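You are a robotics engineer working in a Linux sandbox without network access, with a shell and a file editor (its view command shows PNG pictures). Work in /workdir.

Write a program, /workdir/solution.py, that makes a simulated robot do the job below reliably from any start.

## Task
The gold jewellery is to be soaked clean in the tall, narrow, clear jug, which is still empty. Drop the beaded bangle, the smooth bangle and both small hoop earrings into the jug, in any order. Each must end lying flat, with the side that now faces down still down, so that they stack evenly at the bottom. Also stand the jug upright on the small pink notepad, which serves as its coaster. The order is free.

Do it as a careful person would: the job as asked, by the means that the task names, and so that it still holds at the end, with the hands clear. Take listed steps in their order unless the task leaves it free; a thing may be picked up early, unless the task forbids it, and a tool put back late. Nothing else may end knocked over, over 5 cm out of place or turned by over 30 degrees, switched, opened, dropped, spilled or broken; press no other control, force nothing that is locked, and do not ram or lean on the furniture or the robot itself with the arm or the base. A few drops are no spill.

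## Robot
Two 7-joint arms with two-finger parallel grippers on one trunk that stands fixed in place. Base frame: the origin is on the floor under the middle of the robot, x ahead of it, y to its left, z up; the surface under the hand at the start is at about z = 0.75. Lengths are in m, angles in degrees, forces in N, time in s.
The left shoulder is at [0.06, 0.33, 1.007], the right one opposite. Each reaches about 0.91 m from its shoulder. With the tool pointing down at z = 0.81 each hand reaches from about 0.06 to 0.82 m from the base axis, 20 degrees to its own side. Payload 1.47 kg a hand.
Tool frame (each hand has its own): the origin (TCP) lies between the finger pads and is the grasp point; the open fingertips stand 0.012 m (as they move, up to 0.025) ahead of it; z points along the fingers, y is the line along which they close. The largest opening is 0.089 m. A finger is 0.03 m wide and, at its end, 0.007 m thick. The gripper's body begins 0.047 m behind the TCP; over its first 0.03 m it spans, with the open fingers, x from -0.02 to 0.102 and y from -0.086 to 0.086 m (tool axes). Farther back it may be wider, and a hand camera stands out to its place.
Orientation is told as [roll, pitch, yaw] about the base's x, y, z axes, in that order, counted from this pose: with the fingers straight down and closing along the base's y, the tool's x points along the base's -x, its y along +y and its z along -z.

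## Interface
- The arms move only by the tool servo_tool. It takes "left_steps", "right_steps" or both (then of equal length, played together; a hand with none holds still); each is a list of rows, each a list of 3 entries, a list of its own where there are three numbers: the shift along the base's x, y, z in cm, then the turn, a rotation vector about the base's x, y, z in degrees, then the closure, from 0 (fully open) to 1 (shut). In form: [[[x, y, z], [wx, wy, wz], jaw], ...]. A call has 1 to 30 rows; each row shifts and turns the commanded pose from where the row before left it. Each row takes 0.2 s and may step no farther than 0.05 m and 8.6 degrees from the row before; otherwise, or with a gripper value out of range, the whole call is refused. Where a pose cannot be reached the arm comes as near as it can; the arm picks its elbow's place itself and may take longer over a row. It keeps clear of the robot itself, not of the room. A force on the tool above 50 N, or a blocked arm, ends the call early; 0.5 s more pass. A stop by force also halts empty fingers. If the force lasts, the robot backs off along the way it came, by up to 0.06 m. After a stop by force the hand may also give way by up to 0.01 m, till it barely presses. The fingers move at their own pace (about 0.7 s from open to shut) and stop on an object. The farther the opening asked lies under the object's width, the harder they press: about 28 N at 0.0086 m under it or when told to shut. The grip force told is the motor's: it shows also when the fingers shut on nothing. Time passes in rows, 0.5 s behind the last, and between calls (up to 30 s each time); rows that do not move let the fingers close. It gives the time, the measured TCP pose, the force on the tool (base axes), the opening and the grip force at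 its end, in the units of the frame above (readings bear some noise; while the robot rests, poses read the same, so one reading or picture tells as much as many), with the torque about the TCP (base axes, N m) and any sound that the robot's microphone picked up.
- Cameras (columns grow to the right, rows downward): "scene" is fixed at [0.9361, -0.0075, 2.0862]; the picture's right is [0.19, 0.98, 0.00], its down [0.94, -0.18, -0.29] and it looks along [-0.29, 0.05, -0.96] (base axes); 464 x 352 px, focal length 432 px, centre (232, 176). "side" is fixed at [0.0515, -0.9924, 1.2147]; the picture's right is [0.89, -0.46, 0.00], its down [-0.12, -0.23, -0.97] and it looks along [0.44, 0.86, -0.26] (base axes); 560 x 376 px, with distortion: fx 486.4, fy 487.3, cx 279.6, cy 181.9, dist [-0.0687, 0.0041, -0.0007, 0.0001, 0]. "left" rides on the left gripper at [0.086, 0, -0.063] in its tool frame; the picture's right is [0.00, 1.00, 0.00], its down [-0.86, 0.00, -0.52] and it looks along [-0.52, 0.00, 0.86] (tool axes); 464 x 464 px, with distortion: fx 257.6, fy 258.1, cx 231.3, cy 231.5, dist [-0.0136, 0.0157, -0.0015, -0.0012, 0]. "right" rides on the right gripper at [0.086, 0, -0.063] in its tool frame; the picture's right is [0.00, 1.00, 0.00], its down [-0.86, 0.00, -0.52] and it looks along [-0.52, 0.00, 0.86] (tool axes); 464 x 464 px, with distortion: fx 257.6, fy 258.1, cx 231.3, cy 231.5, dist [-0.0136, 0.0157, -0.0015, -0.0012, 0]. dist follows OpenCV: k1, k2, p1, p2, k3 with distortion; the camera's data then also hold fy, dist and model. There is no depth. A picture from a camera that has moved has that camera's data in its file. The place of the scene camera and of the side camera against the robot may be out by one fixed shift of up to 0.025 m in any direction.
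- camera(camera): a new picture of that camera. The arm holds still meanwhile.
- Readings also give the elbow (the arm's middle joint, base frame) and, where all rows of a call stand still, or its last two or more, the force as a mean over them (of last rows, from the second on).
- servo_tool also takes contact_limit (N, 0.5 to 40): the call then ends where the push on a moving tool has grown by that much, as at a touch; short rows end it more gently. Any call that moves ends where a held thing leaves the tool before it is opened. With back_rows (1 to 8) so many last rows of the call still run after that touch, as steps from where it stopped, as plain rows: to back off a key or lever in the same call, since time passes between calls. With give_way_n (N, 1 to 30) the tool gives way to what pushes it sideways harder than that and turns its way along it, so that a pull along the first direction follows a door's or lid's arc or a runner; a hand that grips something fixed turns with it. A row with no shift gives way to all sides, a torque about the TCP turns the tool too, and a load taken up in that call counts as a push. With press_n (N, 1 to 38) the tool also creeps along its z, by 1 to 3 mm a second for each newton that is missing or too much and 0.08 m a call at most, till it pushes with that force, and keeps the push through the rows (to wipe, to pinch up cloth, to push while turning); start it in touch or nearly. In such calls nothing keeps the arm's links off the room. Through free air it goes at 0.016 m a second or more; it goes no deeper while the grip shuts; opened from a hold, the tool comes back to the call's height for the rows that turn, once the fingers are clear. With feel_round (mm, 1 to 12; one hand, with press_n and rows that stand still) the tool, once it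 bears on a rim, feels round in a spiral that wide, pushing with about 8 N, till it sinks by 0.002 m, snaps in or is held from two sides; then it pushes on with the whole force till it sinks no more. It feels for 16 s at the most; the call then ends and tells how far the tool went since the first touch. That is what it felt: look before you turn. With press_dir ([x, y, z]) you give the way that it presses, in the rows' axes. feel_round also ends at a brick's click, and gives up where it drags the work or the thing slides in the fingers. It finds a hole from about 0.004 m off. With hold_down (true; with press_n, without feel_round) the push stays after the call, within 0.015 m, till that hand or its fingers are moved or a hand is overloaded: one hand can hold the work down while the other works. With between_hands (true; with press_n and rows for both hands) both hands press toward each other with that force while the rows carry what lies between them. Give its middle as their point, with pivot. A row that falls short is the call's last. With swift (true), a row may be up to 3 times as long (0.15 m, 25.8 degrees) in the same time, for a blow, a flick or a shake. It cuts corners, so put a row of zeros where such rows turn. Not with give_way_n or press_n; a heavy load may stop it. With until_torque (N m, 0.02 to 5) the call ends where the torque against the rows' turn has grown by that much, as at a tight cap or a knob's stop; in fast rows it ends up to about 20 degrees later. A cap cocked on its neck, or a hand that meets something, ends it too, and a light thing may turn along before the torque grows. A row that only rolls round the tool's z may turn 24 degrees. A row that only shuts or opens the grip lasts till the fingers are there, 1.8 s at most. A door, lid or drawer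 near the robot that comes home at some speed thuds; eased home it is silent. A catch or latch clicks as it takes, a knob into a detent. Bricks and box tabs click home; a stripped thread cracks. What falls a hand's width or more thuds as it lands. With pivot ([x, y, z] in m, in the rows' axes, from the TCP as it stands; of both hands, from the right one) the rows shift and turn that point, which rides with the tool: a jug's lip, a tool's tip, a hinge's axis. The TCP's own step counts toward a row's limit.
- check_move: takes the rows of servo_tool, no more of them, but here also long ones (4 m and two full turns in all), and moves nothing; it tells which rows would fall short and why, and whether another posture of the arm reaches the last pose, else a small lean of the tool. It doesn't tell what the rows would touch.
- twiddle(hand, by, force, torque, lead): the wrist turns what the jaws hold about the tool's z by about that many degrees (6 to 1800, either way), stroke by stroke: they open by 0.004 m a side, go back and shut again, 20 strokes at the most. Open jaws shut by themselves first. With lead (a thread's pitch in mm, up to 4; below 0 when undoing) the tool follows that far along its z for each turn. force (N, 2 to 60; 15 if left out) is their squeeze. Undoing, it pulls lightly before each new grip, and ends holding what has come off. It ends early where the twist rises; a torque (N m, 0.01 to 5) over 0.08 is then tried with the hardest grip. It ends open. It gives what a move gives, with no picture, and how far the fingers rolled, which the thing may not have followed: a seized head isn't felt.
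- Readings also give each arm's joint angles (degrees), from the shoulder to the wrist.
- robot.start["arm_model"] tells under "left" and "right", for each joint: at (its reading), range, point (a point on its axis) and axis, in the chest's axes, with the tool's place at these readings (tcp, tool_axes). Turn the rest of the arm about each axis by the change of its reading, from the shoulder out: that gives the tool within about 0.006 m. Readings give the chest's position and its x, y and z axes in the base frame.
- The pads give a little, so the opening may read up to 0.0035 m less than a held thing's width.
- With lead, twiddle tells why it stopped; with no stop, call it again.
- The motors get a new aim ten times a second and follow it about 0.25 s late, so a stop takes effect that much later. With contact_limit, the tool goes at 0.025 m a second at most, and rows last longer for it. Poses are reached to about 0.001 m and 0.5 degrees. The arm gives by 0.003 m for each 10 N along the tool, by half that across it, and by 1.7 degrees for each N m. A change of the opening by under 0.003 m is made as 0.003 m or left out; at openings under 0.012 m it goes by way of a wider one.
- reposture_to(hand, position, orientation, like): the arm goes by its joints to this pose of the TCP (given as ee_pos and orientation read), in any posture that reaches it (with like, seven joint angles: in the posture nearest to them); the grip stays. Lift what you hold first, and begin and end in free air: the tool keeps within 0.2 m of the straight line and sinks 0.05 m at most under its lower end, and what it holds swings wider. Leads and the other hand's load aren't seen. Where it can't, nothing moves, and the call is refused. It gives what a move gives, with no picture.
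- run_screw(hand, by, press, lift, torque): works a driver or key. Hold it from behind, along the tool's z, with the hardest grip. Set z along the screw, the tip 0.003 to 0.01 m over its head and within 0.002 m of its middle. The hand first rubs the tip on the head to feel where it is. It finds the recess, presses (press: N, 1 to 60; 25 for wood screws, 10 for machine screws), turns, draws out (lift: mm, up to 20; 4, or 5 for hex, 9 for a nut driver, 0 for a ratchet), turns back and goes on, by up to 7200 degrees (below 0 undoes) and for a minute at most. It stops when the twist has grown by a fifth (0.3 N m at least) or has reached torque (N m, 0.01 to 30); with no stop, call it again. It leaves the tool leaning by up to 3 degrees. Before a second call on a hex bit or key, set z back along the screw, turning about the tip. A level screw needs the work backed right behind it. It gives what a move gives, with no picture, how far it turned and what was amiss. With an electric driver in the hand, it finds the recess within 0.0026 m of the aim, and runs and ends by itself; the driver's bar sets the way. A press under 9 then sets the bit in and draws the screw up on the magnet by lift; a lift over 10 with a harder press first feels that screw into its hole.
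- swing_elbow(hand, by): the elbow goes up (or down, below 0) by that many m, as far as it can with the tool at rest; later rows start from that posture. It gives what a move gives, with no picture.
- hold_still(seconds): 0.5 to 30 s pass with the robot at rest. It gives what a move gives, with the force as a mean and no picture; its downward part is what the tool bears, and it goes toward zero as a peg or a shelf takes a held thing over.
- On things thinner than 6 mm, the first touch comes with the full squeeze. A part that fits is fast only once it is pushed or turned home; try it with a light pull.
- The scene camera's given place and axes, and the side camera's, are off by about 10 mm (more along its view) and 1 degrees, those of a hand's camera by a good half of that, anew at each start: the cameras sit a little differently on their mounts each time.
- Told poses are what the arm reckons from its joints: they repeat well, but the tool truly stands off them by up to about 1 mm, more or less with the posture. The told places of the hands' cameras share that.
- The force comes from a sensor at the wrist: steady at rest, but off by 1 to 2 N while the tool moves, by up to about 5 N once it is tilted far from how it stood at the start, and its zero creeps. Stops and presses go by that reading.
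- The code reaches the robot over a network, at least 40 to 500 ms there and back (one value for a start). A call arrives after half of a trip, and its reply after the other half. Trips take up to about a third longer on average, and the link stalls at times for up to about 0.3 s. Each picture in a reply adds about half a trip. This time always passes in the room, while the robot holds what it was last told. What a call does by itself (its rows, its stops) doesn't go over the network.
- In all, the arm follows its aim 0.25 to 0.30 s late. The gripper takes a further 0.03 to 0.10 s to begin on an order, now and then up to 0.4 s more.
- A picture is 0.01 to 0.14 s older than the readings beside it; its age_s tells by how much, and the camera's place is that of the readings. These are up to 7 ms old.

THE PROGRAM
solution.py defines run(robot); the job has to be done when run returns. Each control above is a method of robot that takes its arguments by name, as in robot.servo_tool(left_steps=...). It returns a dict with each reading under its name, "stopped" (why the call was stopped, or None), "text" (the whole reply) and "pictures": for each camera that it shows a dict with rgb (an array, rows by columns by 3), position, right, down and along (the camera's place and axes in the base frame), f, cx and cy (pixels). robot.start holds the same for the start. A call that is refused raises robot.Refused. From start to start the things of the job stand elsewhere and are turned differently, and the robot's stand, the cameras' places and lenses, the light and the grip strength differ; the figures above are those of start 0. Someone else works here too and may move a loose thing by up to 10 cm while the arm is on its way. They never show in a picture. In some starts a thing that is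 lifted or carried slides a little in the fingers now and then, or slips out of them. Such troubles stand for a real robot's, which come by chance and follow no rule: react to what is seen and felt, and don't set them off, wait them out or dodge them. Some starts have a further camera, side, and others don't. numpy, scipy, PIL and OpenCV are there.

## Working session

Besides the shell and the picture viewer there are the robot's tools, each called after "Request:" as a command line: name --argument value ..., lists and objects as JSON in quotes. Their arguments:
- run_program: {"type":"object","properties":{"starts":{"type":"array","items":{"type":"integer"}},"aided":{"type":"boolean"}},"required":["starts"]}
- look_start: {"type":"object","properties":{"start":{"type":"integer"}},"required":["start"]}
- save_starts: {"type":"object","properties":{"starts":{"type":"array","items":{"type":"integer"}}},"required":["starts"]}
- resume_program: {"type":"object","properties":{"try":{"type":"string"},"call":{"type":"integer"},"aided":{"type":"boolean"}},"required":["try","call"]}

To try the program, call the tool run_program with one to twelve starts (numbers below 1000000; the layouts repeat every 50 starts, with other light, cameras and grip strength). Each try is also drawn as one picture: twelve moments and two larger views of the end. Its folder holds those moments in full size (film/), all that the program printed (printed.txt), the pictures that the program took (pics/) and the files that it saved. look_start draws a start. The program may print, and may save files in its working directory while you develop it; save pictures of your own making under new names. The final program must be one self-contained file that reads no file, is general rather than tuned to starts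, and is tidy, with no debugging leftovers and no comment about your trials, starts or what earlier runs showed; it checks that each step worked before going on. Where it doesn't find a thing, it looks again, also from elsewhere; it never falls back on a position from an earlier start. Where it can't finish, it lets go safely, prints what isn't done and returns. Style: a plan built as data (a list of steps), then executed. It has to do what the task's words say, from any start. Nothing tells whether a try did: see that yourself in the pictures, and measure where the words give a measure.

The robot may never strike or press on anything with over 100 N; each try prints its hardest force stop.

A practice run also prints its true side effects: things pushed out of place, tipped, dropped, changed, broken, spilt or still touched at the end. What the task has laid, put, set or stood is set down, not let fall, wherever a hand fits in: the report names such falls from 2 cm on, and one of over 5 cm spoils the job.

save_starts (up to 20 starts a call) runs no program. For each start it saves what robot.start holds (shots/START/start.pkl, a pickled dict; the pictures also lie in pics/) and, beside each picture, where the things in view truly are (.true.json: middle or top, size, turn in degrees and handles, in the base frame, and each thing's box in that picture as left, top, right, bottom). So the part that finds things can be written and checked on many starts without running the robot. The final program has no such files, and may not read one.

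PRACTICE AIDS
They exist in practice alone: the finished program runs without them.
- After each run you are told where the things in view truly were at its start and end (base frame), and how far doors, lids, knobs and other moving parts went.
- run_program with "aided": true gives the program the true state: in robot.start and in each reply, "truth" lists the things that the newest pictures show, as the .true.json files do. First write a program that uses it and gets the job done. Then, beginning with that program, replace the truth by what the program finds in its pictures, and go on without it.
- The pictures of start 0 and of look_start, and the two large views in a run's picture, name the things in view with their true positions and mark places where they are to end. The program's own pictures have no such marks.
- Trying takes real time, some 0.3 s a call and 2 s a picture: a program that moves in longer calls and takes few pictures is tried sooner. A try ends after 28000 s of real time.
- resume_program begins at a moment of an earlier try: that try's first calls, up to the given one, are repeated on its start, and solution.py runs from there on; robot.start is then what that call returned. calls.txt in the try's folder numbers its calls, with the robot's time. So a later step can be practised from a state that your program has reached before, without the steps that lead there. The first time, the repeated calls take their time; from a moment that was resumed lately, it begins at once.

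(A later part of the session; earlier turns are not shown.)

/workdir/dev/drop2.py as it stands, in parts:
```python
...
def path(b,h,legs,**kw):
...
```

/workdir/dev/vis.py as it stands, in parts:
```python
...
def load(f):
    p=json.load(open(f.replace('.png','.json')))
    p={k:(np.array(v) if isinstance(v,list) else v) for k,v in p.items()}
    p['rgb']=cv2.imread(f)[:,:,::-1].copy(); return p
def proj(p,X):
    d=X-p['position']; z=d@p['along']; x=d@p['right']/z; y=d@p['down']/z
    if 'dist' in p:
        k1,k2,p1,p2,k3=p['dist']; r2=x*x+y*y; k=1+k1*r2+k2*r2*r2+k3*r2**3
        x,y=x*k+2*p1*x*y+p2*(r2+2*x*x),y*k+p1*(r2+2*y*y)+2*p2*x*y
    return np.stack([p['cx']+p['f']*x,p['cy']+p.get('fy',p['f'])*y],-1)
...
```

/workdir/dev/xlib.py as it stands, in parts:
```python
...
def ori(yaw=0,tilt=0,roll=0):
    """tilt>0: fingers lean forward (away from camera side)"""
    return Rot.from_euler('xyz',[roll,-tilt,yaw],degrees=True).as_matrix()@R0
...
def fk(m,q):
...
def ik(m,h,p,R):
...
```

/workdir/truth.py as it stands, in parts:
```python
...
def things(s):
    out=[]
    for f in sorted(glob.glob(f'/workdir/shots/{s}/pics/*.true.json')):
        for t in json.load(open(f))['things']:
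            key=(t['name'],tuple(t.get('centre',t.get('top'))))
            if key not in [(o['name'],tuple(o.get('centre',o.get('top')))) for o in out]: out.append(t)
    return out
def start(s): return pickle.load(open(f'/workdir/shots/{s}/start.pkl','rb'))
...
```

```bash
cd /workdir; cat dev/vis.py truth.py montage.py; python3 truth.py | head -100
```

```text
import json,cv2,numpy as np
def load(f):
    p=json.load(open(f.replace('.png','.json')))
    p={k:(np.array(v) if isinstance(v,list) else v) for k,v in p.items()}
    p['rgb']=cv2.imread(f)[:,:,::-1].copy(); return p
def proj(p,X):
    d=X-p['position']; z=d@p['along']; x=d@p['right']/z; y=d@p['down']/z
    if 'dist' in p:
        k1,k2,p1,p2,k3=p['dist']; r2=x*x+y*y; k=1+k1*r2+k2*r2*r2+k3*r2**3
        x,y=x*k+2*p1*x*y+p2*(r2+2*x*x),y*k+p1*(r2+2*y*y)+2*p2*x*y
    return np.stack([p['cx']+p['f']*x,p['cy']+p.get('fy',p['f'])*y],-1)
def rect(p,o,ex,ey,xr,yr,res=.0005,grid=.01):
    xs=np.arange(xr[0],xr[1],res); ys=np.arange(yr[1],yr[0],-res)
    X=np.array(o)+xs[None,:,None]*np.array(ex)+ys[:,None,None]*np.array(ey)
    uv=proj(p,X).astype(np.float32)
    im=cv2.remap(p['rgb'][:,:,::-1].copy(),uv[...,0],uv[...,1],cv2.INTER_CUBIC)
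    if grid:
        for gx in np.arange(np.ceil(xr[0]/grid),xr[1]/grid):
            for gy in np.arange(np.ceil(yr[0]/grid),yr[1]/grid):
                big=gx%5==0 and gy%5==0
                cv2.circle(im,(int(round((gx*grid-xr[0])/res)),int(round((yr[1]-gy*grid)/res))),2 if big else 1,(0,0,255) if big else (255,120,0),-1)
    return im
import json,glob,pickle,numpy as np
def things(s):
    out=[]
    for f in sorted(glob.glob(f'/workdir/shots/{s}/pics/*.true.json')):
        for t in json.load(open(f))['things']:
            key=(t['name'],tuple(t.get('centre',t.get('top'))))
            if key not in [(o['name'],tuple(o.get('centre',o.get('top')))) for o in out]: out.append(t)
    return out
def start(s): return pickle.load(open(f'/workdir/shots/{s}/start.pkl','rb'))
if __name__=='__main__':
  for s in range(40):
    T=things(s);d=start(s)
    line=f'{s:2d} {"S" if "side" in d["pictures"] else "-"} '
    for n in ['jug','spiral notepad','beaded bangle','plain bangle','hoop earring','trinket dish']:
        for t in T:
            if t['name']==n:
                c=t.get('centre',t.get('top'))
                line+=f"{n[:3]}({c[0]:.2f},{c[1]:.2f}" + (f",{c[2]:.3f},{t['yaw']:.0f}) " if n in('jug','spiral notepad') else ') ')
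    print(line)
  sz={}
  for s in range(40):
    for t in things(s): sz.setdefault(t['name'],set()).add(tuple(t.get('size',[])))
  print(sz)
import sys,cv2,numpy as np
def montage(files,cols,scale=1.0,labels=None):
    ims=[]
    for i,f in enumerate(files):
        im=cv2.imread(f) if isinstance(f,str) else f
        if im is None: continue
        im=cv2.resize(im,None,fx=scale,fy=scale,interpolation=cv2.INTER_CUBIC if scale>1 else cv2.INTER_AREA)
        lab=labels[i] if labels else (f if isinstance(f,str) else str(i))
        cv2.putText(im,str(lab)[-34:],(3,14),0,0.45,(0,0,0),3);cv2.putText(im,str(lab)[-34:],(3,14),0,0.45,(0,255,255),1)
        ims.append(im)
    h=max(i.shape[0] for i in ims);w=max(i.shape[1] for i in ims)
    rows=(len(ims)+cols-1)//cols
    M=np.zeros((rows*h,cols*w,3),np.uint8)
    for k,im in enumerate(ims): M[k//cols*h:k//cols*h+im.shape[0],k%cols*w:k%cols*w+im.shape[1]]=im
    return M
if __name__=='__main__':
    cv2.imwrite(sys.argv[1],montage(sys.argv[4:],int(sys.argv[2]),float(sys.argv[3])))
 0 S jug(0.65,-0.12,0.758,5) spi(0.91,-0.13,0.754,98) bea(0.64,0.21) pla(0.42,0.28) hoo(0.51,0.31) hoo(0.42,0.14) tri(0.64,0.36) 
 1 S jug(0.37,0.09,0.758,-45) spi(0.78,0.11,0.754,30) bea(0.47,0.33) pla(0.29,0.37) hoo(0.40,0.22) hoo(0.24,0.15) tri(0.49,0.41) 
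 2 S jug(0.38,-0.10,0.758,-10) spi(0.79,0.01,0.754,-144) bea(0.52,0.13) pla(0.47,0.32) hoo(0.59,0.27) hoo(0.43,0.22) tri(0.59,0.36) 
 3 S jug(0.60,-0.18,0.758,-61) spi(0.89,-0.15,0.754,12) bea(0.64,0.19) pla(0.46,0.28) hoo(0.64,0.28) hoo(0.65,0.08) tri(0.69,0.36) 
 4 S spi(0.90,-0.12,0.754,-101) bea(0.60,0.22) pla(0.48,0.20) hoo(0.68,0.25) hoo(0.37,0.23) tri(0.64,0.36) 
 5 S jug(0.63,0.04,0.758,37) spi(0.64,-0.15,0.754,139) bea(0.54,0.22) pla(0.42,0.27) hoo(0.63,0.25) hoo(0.40,0.10) tri(0.59,0.36) 
 6 S jug(0.42,0.00,0.758,-96) spi(0.60,0.06,0.754,96) bea(0.57,0.28) pla(0.42,0.32) hoo(0.56,0.19) hoo(0.33,0.14) tri(0.59,0.36) 
 7 S jug(0.26,-0.01,0.758,80) spi(0.78,-0.04,0.754,-154) bea(0.42,0.23) pla(0.27,0.34) hoo(0.47,0.12) hoo(0.39,0.13) tri(0.49,0.41) 
 8 S jug(0.68,-0.12,0.758,-5) spi(0.89,-0.14,0.754,-98) bea(0.63,0.19) pla(0.52,0.32) hoo(0.54,0.20) hoo(0.46,0.06) tri(0.69,0.36) 
 9 S jug(0.49,0.05,0.758,-51) spi(0.81,-0.03,0.754,-55) bea(0.62,0.33) pla(0.50,0.31) hoo(0.68,0.30) hoo(0.53,0.22) 
10 S jug(0.55,0.05,0.758,0) spi(0.61,-0.12,0.754,-141) bea(0.62,0.28) pla(0.46,0.29) hoo(0.59,0.16) hoo(0.48,0.16) tri(0.64,0.36) 
11 S jug(0.61,-0.17,0.758,177) spi(0.87,0.09,0.754,-20) bea(0.56,0.20) pla(0.56,0.08) hoo(0.65,0.20) hoo(0.39,-0.03) tri(0.64,0.36) 
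12 S jug(0.68,-0.07,0.758,151) spi(0.88,-0.05,0.754,8) bea(0.56,0.15) pla(0.46,0.30) hoo(0.46,0.17) hoo(0.37,0.33) tri(0.64,0.36) 
13 S jug(0.63,0.00,0.758,-86) spi(0.85,0.02,0.754,6) bea(0.58,0.30) pla(0.42,0.30) hoo(0.59,0.21) hoo(0.45,0.18) tri(0.64,0.41) 
14 S jug(0.55,-0.03,0.758,-1) spi(0.82,0.02,0.754,145) bea(0.54,0.17) pla(0.41,0.28) hoo(0.66,0.09) hoo(0.35,-0.01) tri(0.59,0.36) 
15 S jug(0.65,-0.07,0.758,-74) spi(0.86,0.05,0.754,34) bea(0.67,0.22) pla(0.47,0.33) hoo(0.59,0.38) hoo(0.47,0.15) tri(0.69,0.41) 
16 S spi(0.75,-0.17,0.754,-41) bea(0.56,0.18) pla(0.41,0.32) hoo(0.69,0.12) hoo(0.45,0.22) tri(0.59,0.36) 
17 S jug(0.45,0.08,0.758,-137) spi(0.83,0.12,0.754,176) bea(0.62,0.33) pla(0.54,0.22) hoo(0.63,0.24) hoo(0.53,0.33) tri(0.64,0.41) 
18 S jug(0.70,-0.17,0.758,-93) spi(0.84,-0.01,0.754,-166) bea(0.67,0.28) pla(0.45,0.19) hoo(0.73,0.25) hoo(0.57,0.15) tri(0.69,0.36) 
19 S jug(0.57,-0.08,0.758,151) spi(0.79,-0.03,0.754,-120) bea(0.59,0.18) pla(0.41,0.15) hoo(0.50,0.17) hoo(0.41,0.01) tri(0.64,0.36) 
20 S jug(0.55,-0.05,0.758,79) spi(0.79,-0.02,0.754,-150) bea(0.64,0.24) pla(0.44,0.27) hoo(0.58,0.15) hoo(0.66,0.15) tri(0.69,0.36) 
21 S jug(0.56,-0.03,0.758,34) spi(0.80,-0.02,0.754,41) bea(0.50,0.20) pla(0.36,0.30) hoo(0.61,0.23) hoo(0.34,0.10) tri(0.59,0.36) 
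22 S jug(0.60,0.05,0.758,-140) spi(0.83,-0.20,0.754,-179) bea(0.62,0.24) pla(0.40,0.28) hoo(0.76,0.02) hoo(0.51,0.30) tri(0.64,0.36) 
23 S jug(0.59,-0.09,0.758,-158) spi(0.86,-0.17,0.754,96) bea(0.62,0.28) pla(0.43,0.09) hoo(0.51,0.16) hoo(0.53,0.22) tri(0.64,0.36) 
24 S jug(0.60,-0.06,0.758,-70) spi(0.84,-0.13,0.754,137) bea(0.55,0.37) pla(0.49,0.22) hoo(0.69,0.20) hoo(0.58,0.21) 
25 S spi(0.89,-0.01,0.754,56) bea(0.60,0.15) pla(0.42,0.28) hoo(0.52,0.33) hoo(0.45,-0.01) tri(0.64,0.36) 
26 S jug(0.36,-0.13,0.758,-3) spi(0.76,0.11,0.754,-164) bea(0.47,0.33) pla(0.33,0.35) hoo(0.47,0.14) hoo(0.42,0.21) tri(0.49,0.41) 
27 S jug(0.54,-0.14,0.758,-15) spi(0.79,0.01,0.754,179) bea(0.60,0.11) pla(0.42,0.29) hoo(0.56,0.22) hoo(0.38,0.04) tri(0.64,0.36) 
28 S jug(0.55,-0.12,0.758,-121) spi(0.84,0.07,0.754,-64) bea(0.51,0.26) pla(0.58,0.10) hoo(0.69,0.19) hoo(0.48,0.06) tri(0.69,0.36) 
29 S jug(0.56,-0.00,0.758,38) spi(0.80,-0.03,0.754,126) bea(0.67,0.33) pla(0.47,0.29) hoo(0.58,0.27) hoo(0.59,0.16) tri(0.69,0.41) 
30 S jug(0.54,-0.15,0.758,12) spi(0.74,0.02,0.754,115) bea(0.54,0.19) pla(0.35,0.16) hoo(0.62,0.22) hoo(0.36,0.04) tri(0.59,0.36) 
31 S spi(0.62,-0.05,0.754,-138) bea(0.59,0.30) pla(0.47,0.37) hoo(0.86,0.14) hoo(0.49,0.27) tri(0.64,0.41) 
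32 S jug(0.48,-0.19,0.758,49) spi(0.82,-0.04,0.754,-152) bea(0.59,0.26) pla(0.40,0.10) hoo(0.49,0.30) hoo(0.39,0.01) tri(0.64,0.36) 
33 S jug(0.61,-0.02,0.758,117) spi(0.79,0.05,0.754,-22) bea(0.55,0.19) pla(0.43,0.32) hoo(0.65,0.26) hoo(0.41,0.19) tri(0.64,0.36) 
34 S jug(0.39,-0.15,0.758,-7) spi(0.76,0.14,0.754,178) bea(0.41,0.25) pla(0.25,0.36) hoo(0.61,0.15) hoo(0.38,0.38) tri(0.49,0.41) 
35 S jug(0.46,-0.10,0.758,128) spi(0.83,0.08,0.754,69) bea(0.46,0.12) pla(0.45,0.30) hoo(0.57,0.24) hoo(0.46,0.21) tri(0.59,0.41) 
36 S jug(0.53,-0.12,0.758,13) spi(0.76,-0.18,0.754,-135) bea(0.65,0.24) pla(0.45,0.31) hoo(0.73,0.25) hoo(0.43,0.18) tri(0.69,0.36) 
37 S jug(0.43,-0.12,0.758,-124) spi(0.66,-0.13,0.754,-116) bea(0.59,0.20) pla(0.50,0.33) hoo(0.68,0.25) hoo(0.41,0.34) tri(0.64,0.36) 
38 S jug(0.59,-0.02,0.758,-94) spi(0.78,-0.13,0.754,-159) bea(0.57,0.17) pla(0.45,0.27) hoo(0.68,0.25) hoo(0.44,0.03) tri(0.64,0.36) 
39 S jug(0.53,-0.13,0.758,41) spi(0.87,-0.15,0.754,103) bea(0.62,0.28) pla(0.55,0.15) hoo(0.66,0.12) hoo(0.40,-0.06) 
{'beaded bangle': {(0.083, 0.083, 0.014)}, 'jug': {(0.079, 0.079)}, 'plain bangle': {(0.072, 0.072, 0.008)}, 'hoop earring': {(0.035, 0.038, 0.006)}, 'water jug': {(0.175, 0.119, 0.21)}, 'spiral notepad': {(0.125, 0.088, 0.009)}, 'trinket dish': {(0.108, 0.092, 0.018)}, 'notebook cover': {()}, 'scented candle': {(0.086, 0.086, 0.088), (0.088, 0.088, 0.1), (0.086, 0.086, 0.1)}, 'round tray': {(0.252, 0.249, 0.015)}, 'orchid vase': {(0.284, 0.148, 0.494)}}
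```

View /workdir/start0/pics/000_scene.png

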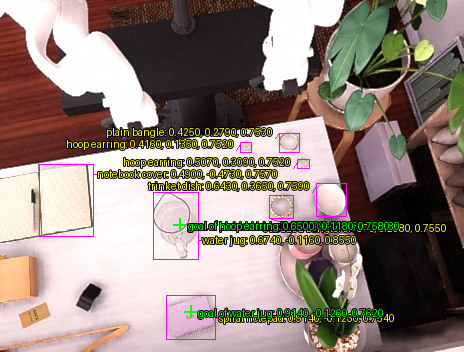

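```bash
cd /workdir; ls pics runs/025_start127/pics | head -80; python3 montage.py pics/m0.png 4 0.9 shots/{1,7,22,31,34,18,11,39}/pics/*scene.png; cat runs/025_start127/printed.txt | head -40
```

```text
pics:
close.png
m.png

runs/025_start127/pics:
000_left.json
000_left.png
000_right.json
000_right.png
000_scene.json
000_scene.png
000_side.json
000_side.png
005_left.json
005_left.png
007_left.json
007_left.png
019_left.json
019_left.png
025_left.json
025_left.png
037_left.json
037_left.png
043_left.json
043_left.png
055_left.json
055_left.png
061_left.json
061_left.png
073_left.json
073_left.png
EFPB 0.019
   STOPPED 16.0 stopped in row 4 (left hand): the force on the tool changed by as much as w [0.3835, 0.0402, 0.7734] [0.1, 0.0, 1.0]
   STOPPED 20.7 stopped in row 1 (left hand): the held thing left the tool; the commanded p [0.3839, 0.0403, 0.7744] [-0.1, 0.0, 3.2]
54 [0.0 0.6 1.8] @(18,0)t0 -> h(33,-7,2)t0
   STOPPED 43.3 stopped in row 4 (left hand): the force on the tool changed by as much as w [0.5564, 0.22, 0.7734] [0.1, -0.3, 0.6]
116 [0.0 0.6 2.1] @(-20,1)t1 -> h(-25,1,2)t0 h(33,-7,2)t0
   STOPPED 69.3 stopped in row 4 (left hand): the force on the tool changed by as much as w [0.4251, 0.2891, 0.7667] [0.3, -0.4, 1.2]
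9 [0.0 0.6 2.2] @(0,-1)t0 -> h(-29,1,2)t0 h(34,-7,2)t0 p(19,-3,5)t4
   STOPPED 94.7 stopped in row 4 (left hand): the force on the tool changed by as much as w [0.6039, 0.1116, 0.7634] [0.0, -0.2, 1.0]
29 [0.0 0.6 1.0] @(0,0)t0 -> h(-31,2,2)t0 h(34,-7,2)t0 p(19,-2,5)t4 b(0,-7,12)t5
```

View /workdir/pics/m0.png

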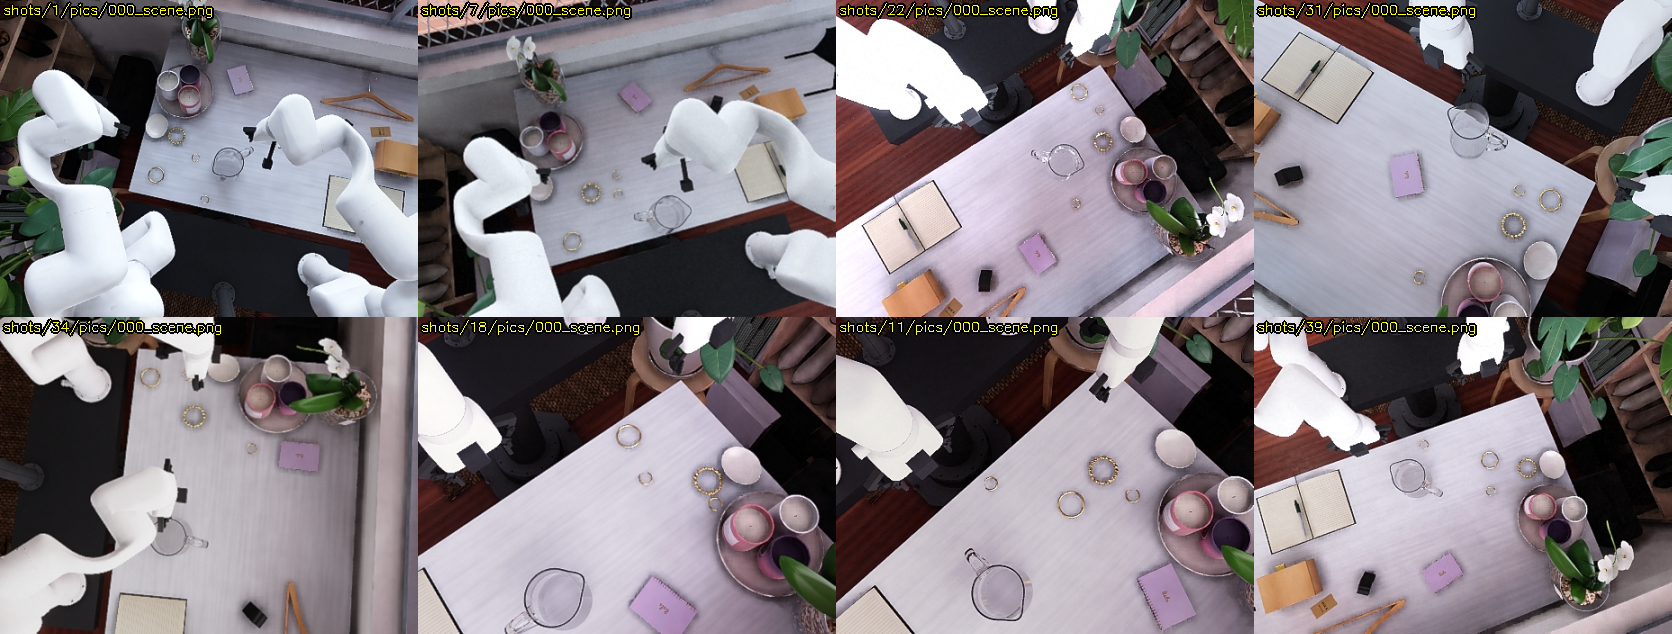

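```bash
cd /workdir; python3 montage.py pics/m0.png 4 0.9 runs/025_start127/pics/{005,007,019,025,037,055,061,073}_left.png; cat runs/025_start127/pics/019_left.json; python3 -c "
import pickle
d=pickle.load(open('shots/0/start.pkl','rb'))
print(d['arm_model']); print({k:(v if not hasattr(v,'shape') else v.shape) for k,v in d['pictures']['left'].items()})"
```

```text
{"position": [0.4691, -0.0851, 1.0639], "right": [0.5891, 0.8081, 0.0016], "down": [0.6907, -0.5045, 0.518], "along": [0.4193, -0.3041, -0.8554], "f": 257.6, "cx": 231.3, "cy": 231.5, "fy": 258.1, "dist": [-0.0136, 0.0157, -0.0015, -0.0012, 0], "model": "radial", "age_s": 0.033}{'left': {'at': [36.62, -22.95, -15.02, 118.29, -5.82, 83.98, -156.66], 'range': [[-175.0, 175.0], [-116.0, 118.0], [-175.0, 175.0], [-3.0, 181.0], [-175.0, 175.0], [-95.0, 178.0], [-175.0, 175.0]], 'point': [[0.06, 0.33, 0.0], [0.06, 0.33, 0.0], [-0.0317, 0.3982, 0.2698], [0.0139, 0.3812, 0.2896], [0.3371, 0.2502, 0.3304], [0.3371, 0.2502, 0.3304], [0.4069, 0.2201, 0.2334]], 'axis': [[0.0, 0.0, -1.0], [0.5965, 0.8026, 0.0], [0.313, -0.2326, -0.9208], [0.3846, 0.9176, -0.1011], [-0.913, 0.3942, 0.1047], [0.3964, 0.9181, -0.0002], [-0.0001, 0.0002, 1.0]], 'slides': [False, False, False, False, False, False, False], 'tcp': [0.4069, 0.2201, 0.0836], 'tool_axes': [[-1.0, 0.0001, 0.0], [0.0001, 1.0, -0.0002], [0.0001, -0.0002, -1.0]]}, 'right': {'at': [86.25, -21.16, -50.99, 113.25, -16.88, 80.65, -140.35], 'range': [[-175.0, 175.0], [-116.0, 118.0], [-175.0, 175.0], [-3.0, 181.0], [-175.0, 175.0], [-95.0, 178.0], [-175.0, 175.0]], 'point': [[0.06, -0.33, 0.0], [0.06, -0.33, 0.0], [0.0531, -0.4355, 0.2733], [0.0958, -0.4074, 0.2852], [0.3783, -0.1997, 0.304], [0.3783, -0.1997, 0.304], [0.4372, -0.1512, 0.2072]], 'axis': [[0.0, 0.0, 1.0],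 [-0.9979, 0.0655, 0.0], [-0.0236, -0.3601, 0.9326], [-0.5806, 0.7644, 0.2804], [0.7571, 0.6336, -0.1594], [-0.6426, 0.7662, -0.0065], [0.0065, -0.003, -1.0]], 'slides': [False, False, False, False, False, False, False], 'tcp': [0.4382, -0.1516, 0.0574], 'tool_axes': [[-1.0, -0.0058, -0.0065], [-0.0058, 1.0, -0.003], [0.0065, -0.003, -1.0]]}}
{'position': (3,), 'right': (3,), 'down': (3,), 'along': (3,), 'f': 257.6, 'cx': 231.3, 'cy': 231.5, 'fy': 258.1, 'dist': (5,), 'model': 'radial', 'age_s': 0.032, 'rgb': (464, 464, 3)}
```

View /workdir/pics/m0.png

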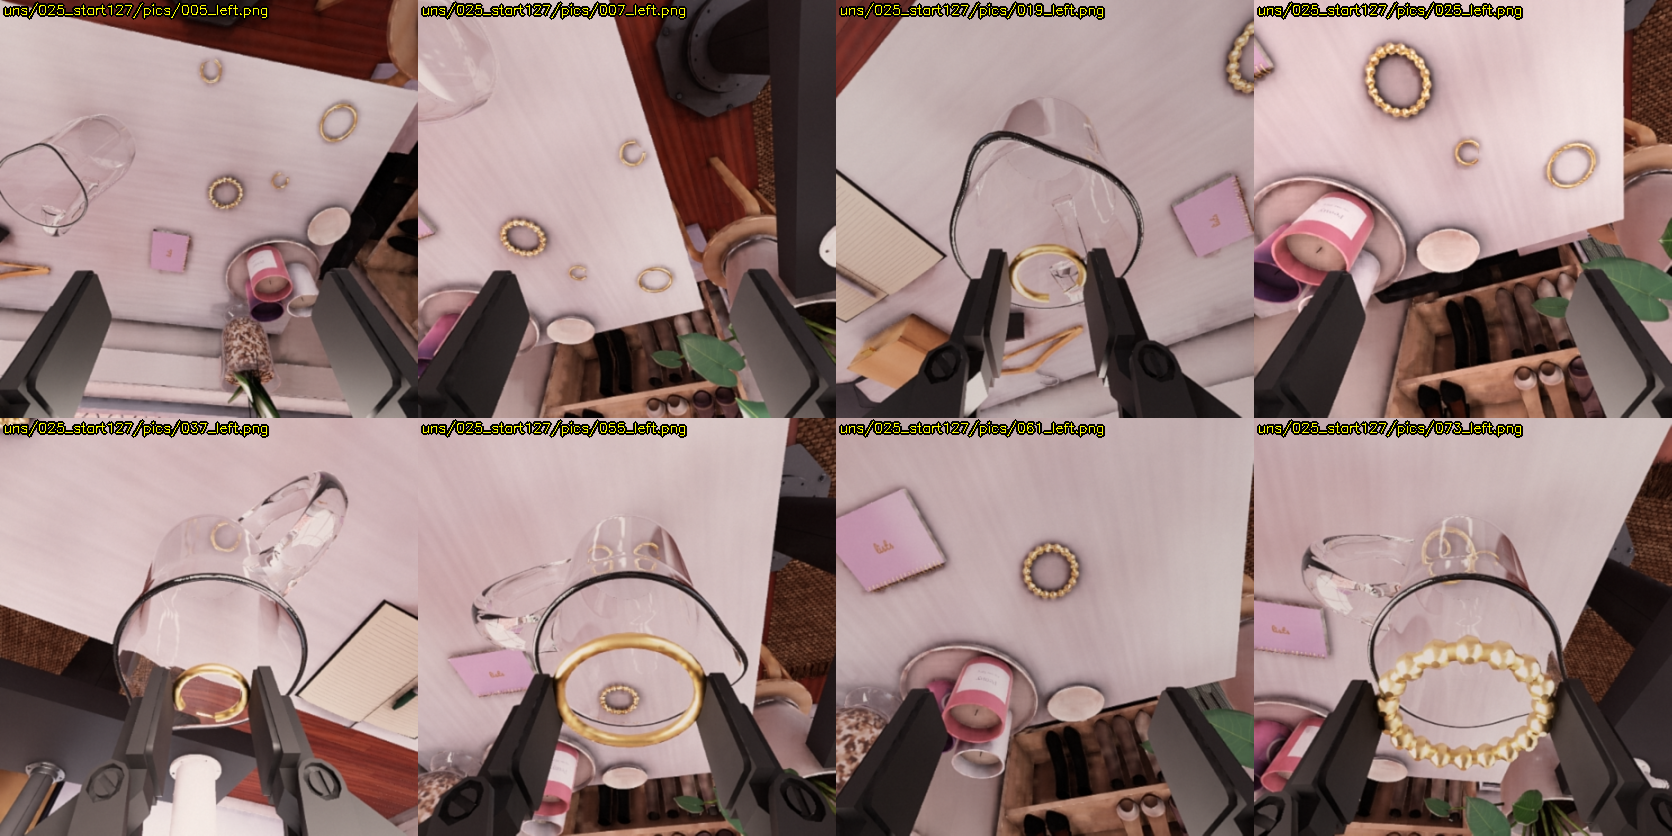

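```bash
cd /workdir; mkdir -p src; python3 - <<'E'
import pickle,numpy as np
d=pickle.load(open('shots/0/start.pkl','rb'))
print([k for k in d])
exec(open('dev/xlib.py').read())
m=d['arm_model']['left']
for j4 in [-3,0,5,10,15,20,25,30,40,60,90,120,150,170]:
    p,R,pts=fk(m,[0,0,0,j4,0,0,0]); print(j4,round(np.linalg.norm(pts[4]-pts[0]),4),np.round(pts[3]-pts[0],3),np.round(pts[4]-pts[0],3))
for P in [(.24,.15,.78),(.24,.15,1.0),(.29,.37,.78),(.29,.37,1.0),(.4,-.06,1.0),(.35,0,1.0),(.33,.14,1.0)]:
    q,e=ik(m,'left',np.array(P),ori(180)); print(P,q.round(),fk(m,q)[2][3].round(3))
E
grep -h "finger_force\|F[0-9]" runs/01[0-1]*/printed.txt | head; cat runs/010_start27/printed.txt | head -30
```

```text
['stopped', 'text', 'time', 'left_ee_pos', 'left_orientation', 'left_contact_force', 'left_ft_torque', 'left_grip_width', 'left_finger_force', 'left_joint angles', 'left_elbow', 'right_ee_pos', 'right_orientation', 'right_contact_force', 'right_ft_torque', 'right_grip_width', 'right_finger_force', 'right_joint angles', 'right_elbow', 'chest position', 'chest axes', 'pictures', 'arm_model']
-3 0.6324 [ 0.053 -0.     0.293] [-0.043 -0.     0.631]
0 0.636 [ 0.053 -0.     0.293] [-0.025 -0.     0.635]
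5 0.6409 [ 0.053 -0.     0.293] [ 0.005 -0.     0.641]
10 0.6447 [ 0.053 -0.     0.293] [ 0.036 -0.     0.644]
15 0.6473 [ 0.053 -0.     0.293] [ 0.066 -0.     0.644]
20 0.6486 [ 0.053 -0.     0.293] [ 0.097 -0.     0.641]
25 0.6487 [ 0.053 -0.     0.293] [ 0.127 -0.     0.636]
30 0.6476 [ 0.053 -0.     0.293] [ 0.157 -0.     0.628]
40 0.6416 [ 0.053 -0.     0.293] [ 0.213 -0.     0.605]
60 0.6153 [ 0.053 -0.     0.293] [ 0.31  -0.     0.531]
90 0.5416 [ 0.053 -0.     0.293] [ 0.395 -0.     0.371]
120 0.4314 [ 0.053 -0.     0.293] [ 0.388 -0.     0.189]
150 0.293 [ 0.053 -0.     0.293] [ 0.291 -0.     0.035]
170 0.1908 [ 0.053 -0.     0.293] [ 0.188 -0.    -0.031]
(0.24, 0.15, 0.78) [ 45. -18.   0. 172.   0.  26.  45.] [0.032 0.358 1.302]
(0.24, 0.15, 1.0) [ 45. -46.   0. 149.   0.  77.  45.] [-0.062  0.452  1.25 ]
(0.29, 0.37, 0.78) [-10. -23.   0. 176.   0.  27. -10.] [-0.006  0.319  1.297]
(0.29, 0.37, 1.0) [-10. -51.   0. 151.   0.  79. -10.] [-0.131  0.297  1.233]
(0.4, -0.06, 1.0) [ 49.   8.   0. 102.   0.  70.  49.] [0.121 0.26  1.29 ]
(0.35, 0, 1.0) [ 49.  -7.   0. 119.   0.  68.  49.] [0.071 0.317 1.304]
(0.33, 0.14, 1.0) [ 35. -29.   0. 138.   0.  70.  35.] [-0.017  0.384  1.289]
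lightfull (0,0)F0 (0,0)F0 (0,0)F0 (0,0)F0 (-1,0)F0 (0,0)F0 (0,0)F0
repo right [ -4. -35.   0. 123.   0.  92. -94.] -> [ -4. -35.  -0. 123.  -0.  92. -94.] err 0.0 dt 2.4
repo left [  30.  -10.   -0.   97.    0.   92. -130.] -> [  30.  -10.    0.   97.   -0.   92. -130.] err 0.0 dt 1.6
hoop  rel 0 gap 90 w 0.032 held [-2.  0. 22.] 0 -> d [-203.  -68.] dyaw -77 tilt 0
   STOPPED stopped in row 12 (left hand): the arm was blocked (forearm on something outside); the commanded pose is now the measured one
   off left [ 0.0081 -0.0318  0.0015] [ -0.5  -0.5 -13.1]
hoop  rel 90 gap 0 w 0.0 held [-182. -112.  978.] 0 -> d [0. 0.] dyaw 0 tilt 0
   STOPPED stopped in row 14 (left hand): the arm was blocked (forearm on something outside); the commanded pose is now the measured one
   off left [ 0.0044 -0.0123 -0.0002] [-0.3 -0.  -5.5]
hoop  rel 0 gap 90 w 0.0 held [-112.  183.  977.] 0 -> d [0. 0.] dyaw 0 tilt 0
   STOPPED stopped in row 6 (left hand): the arm was blocked (forearm on something outside); the commanded pose is now the measured one
   STOPPED stopped in row 1 (left hand): the force on the tool passed its limit at 50 N (the readings are from after the stop); the commanded pose is now the measured one
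hoop  rel 90 gap 0 w 0.0 held [-182. -112.  977.] 0 -> d [0. 0.] dyaw 0 tilt 0
hoop  rel 0 gap 90 w 0.0 held [-112.  183.  977.] 0 -> d [0. 0.] dyaw 0 tilt 0
   STOPPED stopped in row 1 (left hand): the force on the tool passed its limit at 50 N (the readings are from after the stop); the commanded pose is now the measured one
hoop  rel 90 gap 0 w 0.0 held [-183. -111.  977.] 0 -> d [0. 0.] dyaw 0 tilt 0
   STOPPED stopped in row 14 (left hand): the arm was blocked (forearm on something outside); the commanded pose is now the measured one
hoop  rel 0 gap 90 w 0.0 held [-111.  183.  978.] 0 -> d [0. 0.] dyaw 0 tilt 0
hoop  rel 90 gap 0 w 0.0 held [-183. -112.  977.] 0 -> d [0. 0.] dyaw 0 tilt 0
   STOPPED stopped in row 1 (left hand): the force on the tool passed its limit at 50 N (the readings are from after the stop); the commanded pose is now the measured one
hoop  rel 0 gap 90 w 0.0 held [-112.  184.  977.] 0 -> d [0. 0.] dyaw 0 tilt 0
   STOPPED stopped in row 6 (left hand): the arm was blocked (forearm on something outside); the commanded pose is now the measured one
   off left [ 0.0034 -0.0109 -0.0006] [ 0.2  0.1 -0.8]
hoop  rel 0 gap 90 w 0.0 held [-112.  183.  977.] 0 -> d [0. 0.] dyaw 0 tilt 0
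plain rel 0 gap 269 w 0.068 held [ 0. -0. 17.] 0 -> d [0. 0.] dyaw 0 tilt 0
plain rel 5 gap 264 w 0.0677 held [-1.  0. 16.] 0 -> d [0. 6.] dyaw -3 tilt 0
plain rel 10 gap 260 w 0.0667 held [-1. -1. 16.] 0 -> d [-8. 24.] dyaw -7 tilt 0
plain rel 15 gap 255 w 0.0657 held [-0.  0. 17.] 0 -> d [0. 0.] dyaw -13 tilt 0
plain rel 20 gap 247 w 0.0634 held [-2. -0. 17.] 0 -> d [-0.  1.] dyaw 3 tilt 0
plain rel 25 gap 247 w 0.0634 held [ 0. -0. 17.] 1 -> d [-1. 17.] dyaw -135 tilt 180
plain rel 30 gap 62 w 0.0653 held [-1.  0. 17.] 180 -> d [0. 0.] dyaw 15 tilt 180
```

```bash
cd /workdir; cat > src/a_base.py <<'E'
"""Drop two hoop earrings and two bangles flat into a jug, then stand the jug on a notepad.

The left arm carries the jewellery and the right arm carries the jug. Everything is found in
the pictures of the two hand cameras, whose mounts are calibrated on the way.
Lengths are in metres, angles in degrees and forces in newtons.
"""
import itertools
from dataclasses import dataclass, field

import cv2
import numpy as np
from scipy import ndimage
from scipy.optimize import least_squares
from scipy.spatial.transform import Rotation

TABLE = 0.75
UP = np.array([0.0, 0.0, 1.0])

# The robot.
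OPEN = 0.0889
TOOL_DOWN = np.diag([-1.0, 1.0, -1.0])
CAMERA_AT = np.array([0.086, 0.0, -0.063])
WRIST_REACH = 0.642
ELBOW_OUT = {'left': 0.34, 'right': 0.55}
CLEAR_Z = 1.06


class StepFailed(Exception):
    """A step did not work; it may be tried again after a new look."""


# ---------------------------------------------------------------- geometry

def heading(angle):
    return np.array([np.cos(np.radians(angle)), np.sin(np.radians(angle)), 0.0])


def bearing(vector):
    return float(np.degrees(np.arctan2(vector[1], vector[0])))


def wrap(angle):
    return (angle + 180.0) % 360.0 - 180.0


def apart(a, b):
    """Distance as seen from above."""
    return float(np.hypot(a[0] - b[0], a[1] - b[1]))


def at_height(point, z):
    return np.array([point[0], point[1], z])


def turn(vector):
    """Rotation matrix of a rotation vector in degrees."""
    return cv2.Rodrigues(np.radians(np.asarray(vector, float)))[0]


def turn_between(start, end):
    return Rotation.from_matrix(end @ start.T).as_rotvec(degrees=True)


def tool_axes(side, lean=0.0, toward=None):
    """Fingers down with the camera out to the bearing `side`, then leant toward a bearing."""
    toward = side if toward is None else toward
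    return turn(lean * heading(toward - 90)) @ turn(side * UP) @ np.diag([1.0, -1.0, -1.0])


def tip_ahead(opening):
    """How far the fingertips stand ahead of the TCP; the fingers swing on links."""
    swing = 0.0355 - (OPEN - opening) / 2
    return float(np.sqrt(0.055 ** 2 - swing ** 2)) - 0.030


# ---------------------------------------------------------------- arms

class Arm:
    """One arm: its kinematics, its readings and its moves."""

    def __init__(self, robot, readings, name):
        self.robot, self.readings, self.name = robot, readings, name
        self.outward = 1 if name == 'left' else -1
        model = robot.start['arm_model'][name]
        self.chest = np.array(robot.start['chest position'], float)
        self.joints_at = np.array(model['at'])
        self.points = np.array(model['point'])
        self.axes = np.array([np.divide(axis, np.linalg.norm(axis)) for axis in model['axis']])
        self.tcp = np.array(model['tcp'])
        self.tool = Rotation.from_matrix(np.array(model['tool_axes']).T).as_matrix()
        self.low, self.high = np.array(model['range']).T + [[6], [-6]]
        self.low[3] = 30
        self.shoulder = self.points[0] + self.chest
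        self.opening = OPEN

    def read(self, key):
        return np.array(self.readings[f'{self.name}_{key}'], float)

    @property
    def position(self):
        return self.read('ee_pos')

    @property
    def orientation(self):
        return Rotation.from_euler('xyz', self.read('orientation'), degrees=True).as_matrix() @ TOOL_DOWN

    @property
    def width(self):
        return float(self.read('grip_width'))

    def bearing_of(self, point):
        return bearing(np.asarray(point)[:2] - self.shoulder[:2])

    def chain(self, joints):
        """Tool position and axes, and each joint's point and axis, at these joint angles."""
        rotation, shift, points, axes = np.eye(3), self.chest, [], []
        for point, axis, angle in zip(self.points, self.axes, joints - self.joints_at):
            points.append(rotation @ point + shift)
            axes.append(rotation @ axis)
            rotation = rotation @ turn(axis * angle)
            shift = points[-1] - rotation @ point
        return rotation @ self.tcp + shift, rotation @ self.tool, np.array(points), np.array(axes)

    def posture(self, position, axes):
        """Joint angles for a pose, with the elbow up and tucked in, or None if out of reach."""
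        azimuth = self.bearing_of(position)
        roll = wrap(bearing(axes[:, 1]) + 90 - azimuth)
        joints = np.array([-azimuth * self.outward, 10, 0, 100, 0, 70, roll * self.outward])
        joints = np.clip(joints, self.low, self.high)
        for tucked in (False, True):
            for _ in range(30):
                reached, held, points, spins = self.chain(joints)
                elbow_over = points[3, 1] * self.outward - ELBOW_OUT[self.name]
                error = np.r_[position - reached, 0.2 * np.radians(turn_between(held, axes)),
                              -elbow_over if tucked else -0.2 * np.radians(joints[2])]
                if np.abs(error).max() < 3e-4:
                    break
                slopes = np.zeros((7, 7))
                slopes[:3], slopes[3:6] = np.cross(spins, reached - points).T, 0.2 * spins.T
                if tucked:
                    slopes[6, :3] = np.cross(spins[:3], points[3] - points[:3])[:, 1] * self.outward
                else:
                    slopes[6, 2] = 0.2
                step = np.degrees(np.linalg.solve(slopes.T @ slopes + 1e-5 * np.eye(7), slopes.T @ error))
                joints = np.clip(joints + step / max(1, np.abs(step).max() / 25), self.low, self.high)
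            else:
                return None
            if np.linalg.norm(points[4] - self.shoulder) > WRIST_REACH:
                return None
            if elbow_over < 1e-3:
                return joints
        return None

    def reaches(self, axes, *positions):
        return all(self.posture(position, axes) is not None for position in positions)

    def note(self, reply):
        self.readings.update(reply)
        return reply['stopped']

    def play(self, rows, **options):
        """Run (shift, turn) rows at the present opening; gives the reason of a stop, if any."""
        closure = float(np.clip(1 - self.opening / OPEN, 0, 1))
        steps = [[(100 * shift).tolist(), spin.tolist(), closure] for shift, spin in rows]
        for first in range(0, len(steps), 30):
            stop = self.note(self.robot.servo_tool(**{f'{self.name}_steps': steps[first:first + 30]}, **options))
            if stop:
                return stop
        return None

    def rows_through(self, poses, pace, spin_pace=8.0):
        rows, (position, axes) = [], (self.position, self.orientation)
        for next_position, next_axes in poses:
            shift, spin = next_position - position, turn_between(axes, next_axes)
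            count = int(np.ceil(max(np.linalg.norm(shift) / pace, np.linalg.norm(spin) / spin_pace, 1)))
            rows += [(shift / count, spin / count)] * count
            position, axes = next_position, next_axes
        return rows

    def follow(self, poses, pace=0.04):
        """Go in straight lines through poses."""
        stop = self.play(self.rows_through(poses, pace))
        if stop or np.linalg.norm(self.position - poses[-1][0]) > 0.012:
            raise StepFailed(f'the {self.name} arm fell short: {stop or "out of reach"}')

    def go(self, position, axes=None, pace=0.04):
        self.follow([(position, self.orientation if axes is None else axes)], pace)

    def feel_to(self, position, limit, pace=0.004):
        """Go slowly toward a position; tells whether something was touched on the way."""
        return self.play(self.rows_through([(position, self.orientation)], pace), contact_limit=limit) is not None

    def rise(self, z=CLEAR_Z):
        if self.position[2] < z - 0.005:
            self.play(self.rows_through([(at_height(self.position, z), self.orientation)], 0.04))

    def swing(self, position, axes):
        """Go by the joints to a pose in free air."""
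        joints = self.posture(position, axes)
        if joints is None:
            raise StepFailed(f'the {self.name} arm cannot reach {np.round(position, 2)}')
        angles = Rotation.from_matrix(axes @ TOOL_DOWN).as_euler('xyz', degrees=True)
        try:
            stop = self.note(self.robot.reposture_to(hand=self.name, position=position.tolist(),
                                                     orientation=angles.tolist(), like=joints.tolist()))
        except self.robot.Refused as refusal:
            stop = str(refusal)
        if stop:
            raise StepFailed(f'the {self.name} arm fell short: {stop}')

    def jaws(self, opening):
        """Set the opening and give the width that is reached."""
        self.opening = opening
        self.play([(np.zeros(3), np.zeros(3))])
        return self.width

    def load(self):
        """The downward force on the tool at rest."""
        self.note(self.robot.hold_still(seconds=0.5))
        return -float(self.read('contact_force')[2])

E
python3 - <<'E'
import pickle,time
exec(open('/workdir/src/a_base.py').read())
class R: start=pickle.load(open('/workdir/shots/0/start.pkl','rb'))
L=Arm(R,dict(R.start),'left'); Rr=Arm(R,dict(R.start),'right')
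t=time.time()
for a,P,s,l in [(L,(.24,.15,.78),0,0),(L,(.24,.15,1.06),0,0),(L,(.24,.15,1.06),90,0),(L,(.24,.15,1.06),-140,0),(L,(.29,.37,.78),100,0),(L,(.29,.37,1.06),0,0),(L,(.33,.14,1.06),0,0),(L,(.86,.14,.775),-13,30),(L,(.86,.14,.775),-13,20),(L,(.5,.1,1.0),140,0),(L,(.5,.1,1.0),-190,0),(Rr,(.5,-.1,1.0),140,0),(Rr,(.5,-.1,1.0),-100,0),(Rr,(.78,.04,.92),27,30),(Rr,(.4,-.2,.92),20,30),(Rr,(.33,-.2,.92),20,30)]:
    q=a.posture(np.array(P),tool_axes(s,l)); print(a.name,P,s,l,None if q is None else (q.round(),a.chain(q)[2][3].round(2)))
print((time.time()-t)/16)
E
```

```text
left (0.24, 0.15, 0.78) 0 0 (array([ 31., -18.,  17., 172.,  12.,  26.,  37.]), array([0.01, 0.34, 1.3 ]))
left (0.24, 0.15, 1.06) 0 0 (array([  9., -50.,  22., 138.,  17.,  90.,  24.]), array([-0.13,  0.34,  1.23]))
left (0.24, 0.15, 1.06) 90 0 (array([  9., -50.,  22., 138.,  17.,  90., 114.]), array([-0.13,  0.34,  1.23]))
left (0.24, 0.15, 1.06) -140 0 (array([   9.,  -50.,   22.,  138.,   17.,   90., -116.]), array([-0.13,  0.34,  1.23]))
left (0.29, 0.37, 0.78) 100 0 None
left (0.29, 0.37, 1.06) 0 0 (array([-10., -49.,  -0., 141.,   0.,  88., -10.]), array([-0.12,  0.3 ,  1.24]))
left (0.33, 0.14, 1.06) 0 0 (array([ 13., -31.,  17., 129.,   8.,  81.,  26.]), array([-0.05,  0.34,  1.28]))
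left (0.86, 0.14, 0.775) -13 30 (array([13., 72., -0., 46., -0., 31.,  1.]), array([0.35, 0.26, 1.05]))
left (0.86, 0.14, 0.775) -13 20 None
left (0.5, 0.1, 1.0) 140 0 (array([ 28.,   4.,   0., 107.,   0.,  69., 168.]), array([0.12, 0.3 , 1.3 ]))
left (0.5, 0.1, 1.0) -190 0 (array([  28.,    4.,    0.,  107.,    0.,   69., -162.]), array([0.12, 0.3 , 1.3 ]))
right (0.5, -0.1, 1.0) 140 0 (array([  28.,    4.,    0.,  107.,   -0.,   69., -112.]), array([ 0.12, -0.3 ,  1.3 ]))
right (0.5, -0.1, 1.0) -100 0 (array([ 28.,   4.,   0., 107.,  -0.,  69., 128.]), array([ 0.12, -0.3 ,  1.3 ]))
right (0.78, 0.04, 0.92) 27 30 (array([27., 55.,  0., 53., -0., 42.,  0.]), array([ 0.3 , -0.21,  1.13]))
right (0.4, -0.2, 0.92) 20 30 (array([ 21., -35.,   0., 169.,  -2.,  16.,   2.]), array([-0.06, -0.38,  1.28]))
right (0.33, -0.2, 0.92) 20 30 None
0.022688448429107666
```

```bash
cd /workdir; cat > dev/hull.py <<'E'
import sys; sys.path[:0]=['/workdir','/workdir/dev']
import numpy as np,cv2
from truth import things
from vis import load,proj
xs=np.arange(-.2,1.1,.015); ys=np.arange(0,.9,.015); zs=np.arange(.8,1.6,.02)
G=np.stack(np.meshgrid(xs,ys,zs,indexing='ij'),-1).reshape(-1,3)
g=np.zeros(len(G)); n=np.zeros(len(G))
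for s in range(40):
    d=[t for t in things(s) if t['name']=='trinket dish']
    if not d: continue
    off=np.array(d[0]['centre'])-[.643,.365,0]; off[2]=0
    for cam in ['scene','side']:
        try: p=load(f'shots/{s}/pics/000_{cam}.png')
        except Exception: continue
        im=p['rgb'].astype(int); green=(im[...,1]>im[...,0]+6)&(im[...,1]>im[...,2]-3)&(im[...,1]<200)&(im[...,1]>im[...,0]*1.12)
        green=cv2.dilate(green.astype(np.uint8),np.ones((5,5)))>0
        white=im.min(2)>225
        X=G+off; uv=proj(p,X); z=(X-p['position'])@p['along']; u,v=np.round(uv).astype(int).T
        ok=(z>.1)&(u>=0)&(v>=0)&(u<im.shape[1])&(v<im.shape[0])&(np.linalg.norm(X-p['position'],axis=1)<z*1.4); u=np.clip(u,0,im.shape[1]-1); v=np.clip(v,0,im.shape[0]-1)
        ok&=~white[v,u]; n+=ok; g+=ok&green[v,u]
occ=(n>=6)&(g>.62*n)
P=G[occ]
print('plant: min y by x (rows) and z (cols)')
zz=np.arange(.8,1.5,.1); print('     ',zz.round(1))
for x in np.arange(-.1,.65,.05):
    print(f'{x:5.2f}',[ (lambda m: round(float(P[m,1].min()),2) if m.any() else None)((abs(P[:,0]-x)<.025)&(P[:,2]>=z)&(P[:,2]<z+.1)) for z in zz])
print('orchid: min x by y and z')
for y in np.arange(.05,.5,.05):
    print(f'{y:5.2f}',[ (lambda m: round(float(P[m,0].min()),2) if m.any() else None)((P[:,0]>.66)&(abs(P[:,1]-y)<.025)&(P[:,2]>=z)&(P[:,2]<z+.1)) for z in zz])
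E
python3 dev/hull.py
```

```text
plant: min y by x (rows) and z (cols)
      [0.8 0.9 1.  1.1 1.2 1.3 1.4]
-0.10 [0.33, 0.39, 0.63, 0.55, 0.55, None, None]
-0.05 [0.33, 0.34, 0.58, 0.43, 0.53, None, None]
 0.00 [0.36, 0.58, 0.51, 0.43, 0.46, None, None]
 0.05 [0.6, 0.55, 0.48, 0.32, 0.55, None, None]
 0.10 [0.57, 0.53, 0.45, 0.48, 0.48, None, None]
 0.15 [0.51, 0.46, 0.42, 0.42, 0.67, None, None]
 0.20 [0.46, 0.42, 0.4, 0.54, None, None, None]
 0.25 [0.45, 0.4, 0.39, None, None, None, None]
 0.30 [0.42, 0.39, 0.4, None, None, None, None]
 0.35 [0.43, 0.4, 0.48, None, None, None, None]
 0.40 [0.46, None, 0.81, None, None, 0.42, None]
 0.45 [None, None, 0.67, None, None, None, None]
 0.50 [None, None, 0.65, None, None, None, None]
 0.55 [None, 0.84, 0.66, None, None, None, None]
 0.60 [None, 0.7, 0.66, None, None, None, None]
orchid: min x by y and z
 0.05 [None, None, None, None, None, None, None]
 0.10 [None, None, None, None, None, None, None]
 0.15 [None, 0.88, None, None, None, None, None]
 0.20 [None, 0.87, 0.85, None, None, None, None]
 0.25 [None, 0.9, 0.87, None, None, None, None]
 0.30 [None, 0.93, 0.93, None, None, None, None]
 0.35 [None, None, None, None, None, None, None]
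 0.40 [None, None, None, None, None, None, None]
 0.45 [None, None, None, None, None, None, None]/workdir/dev/hull.py:18: RuntimeWarning: invalid value encountered in cast
  X=G+off; uv=proj(p,X); z=(X-p['position'])@p['along']; u,v=np.round(uv).astype(int).T
```

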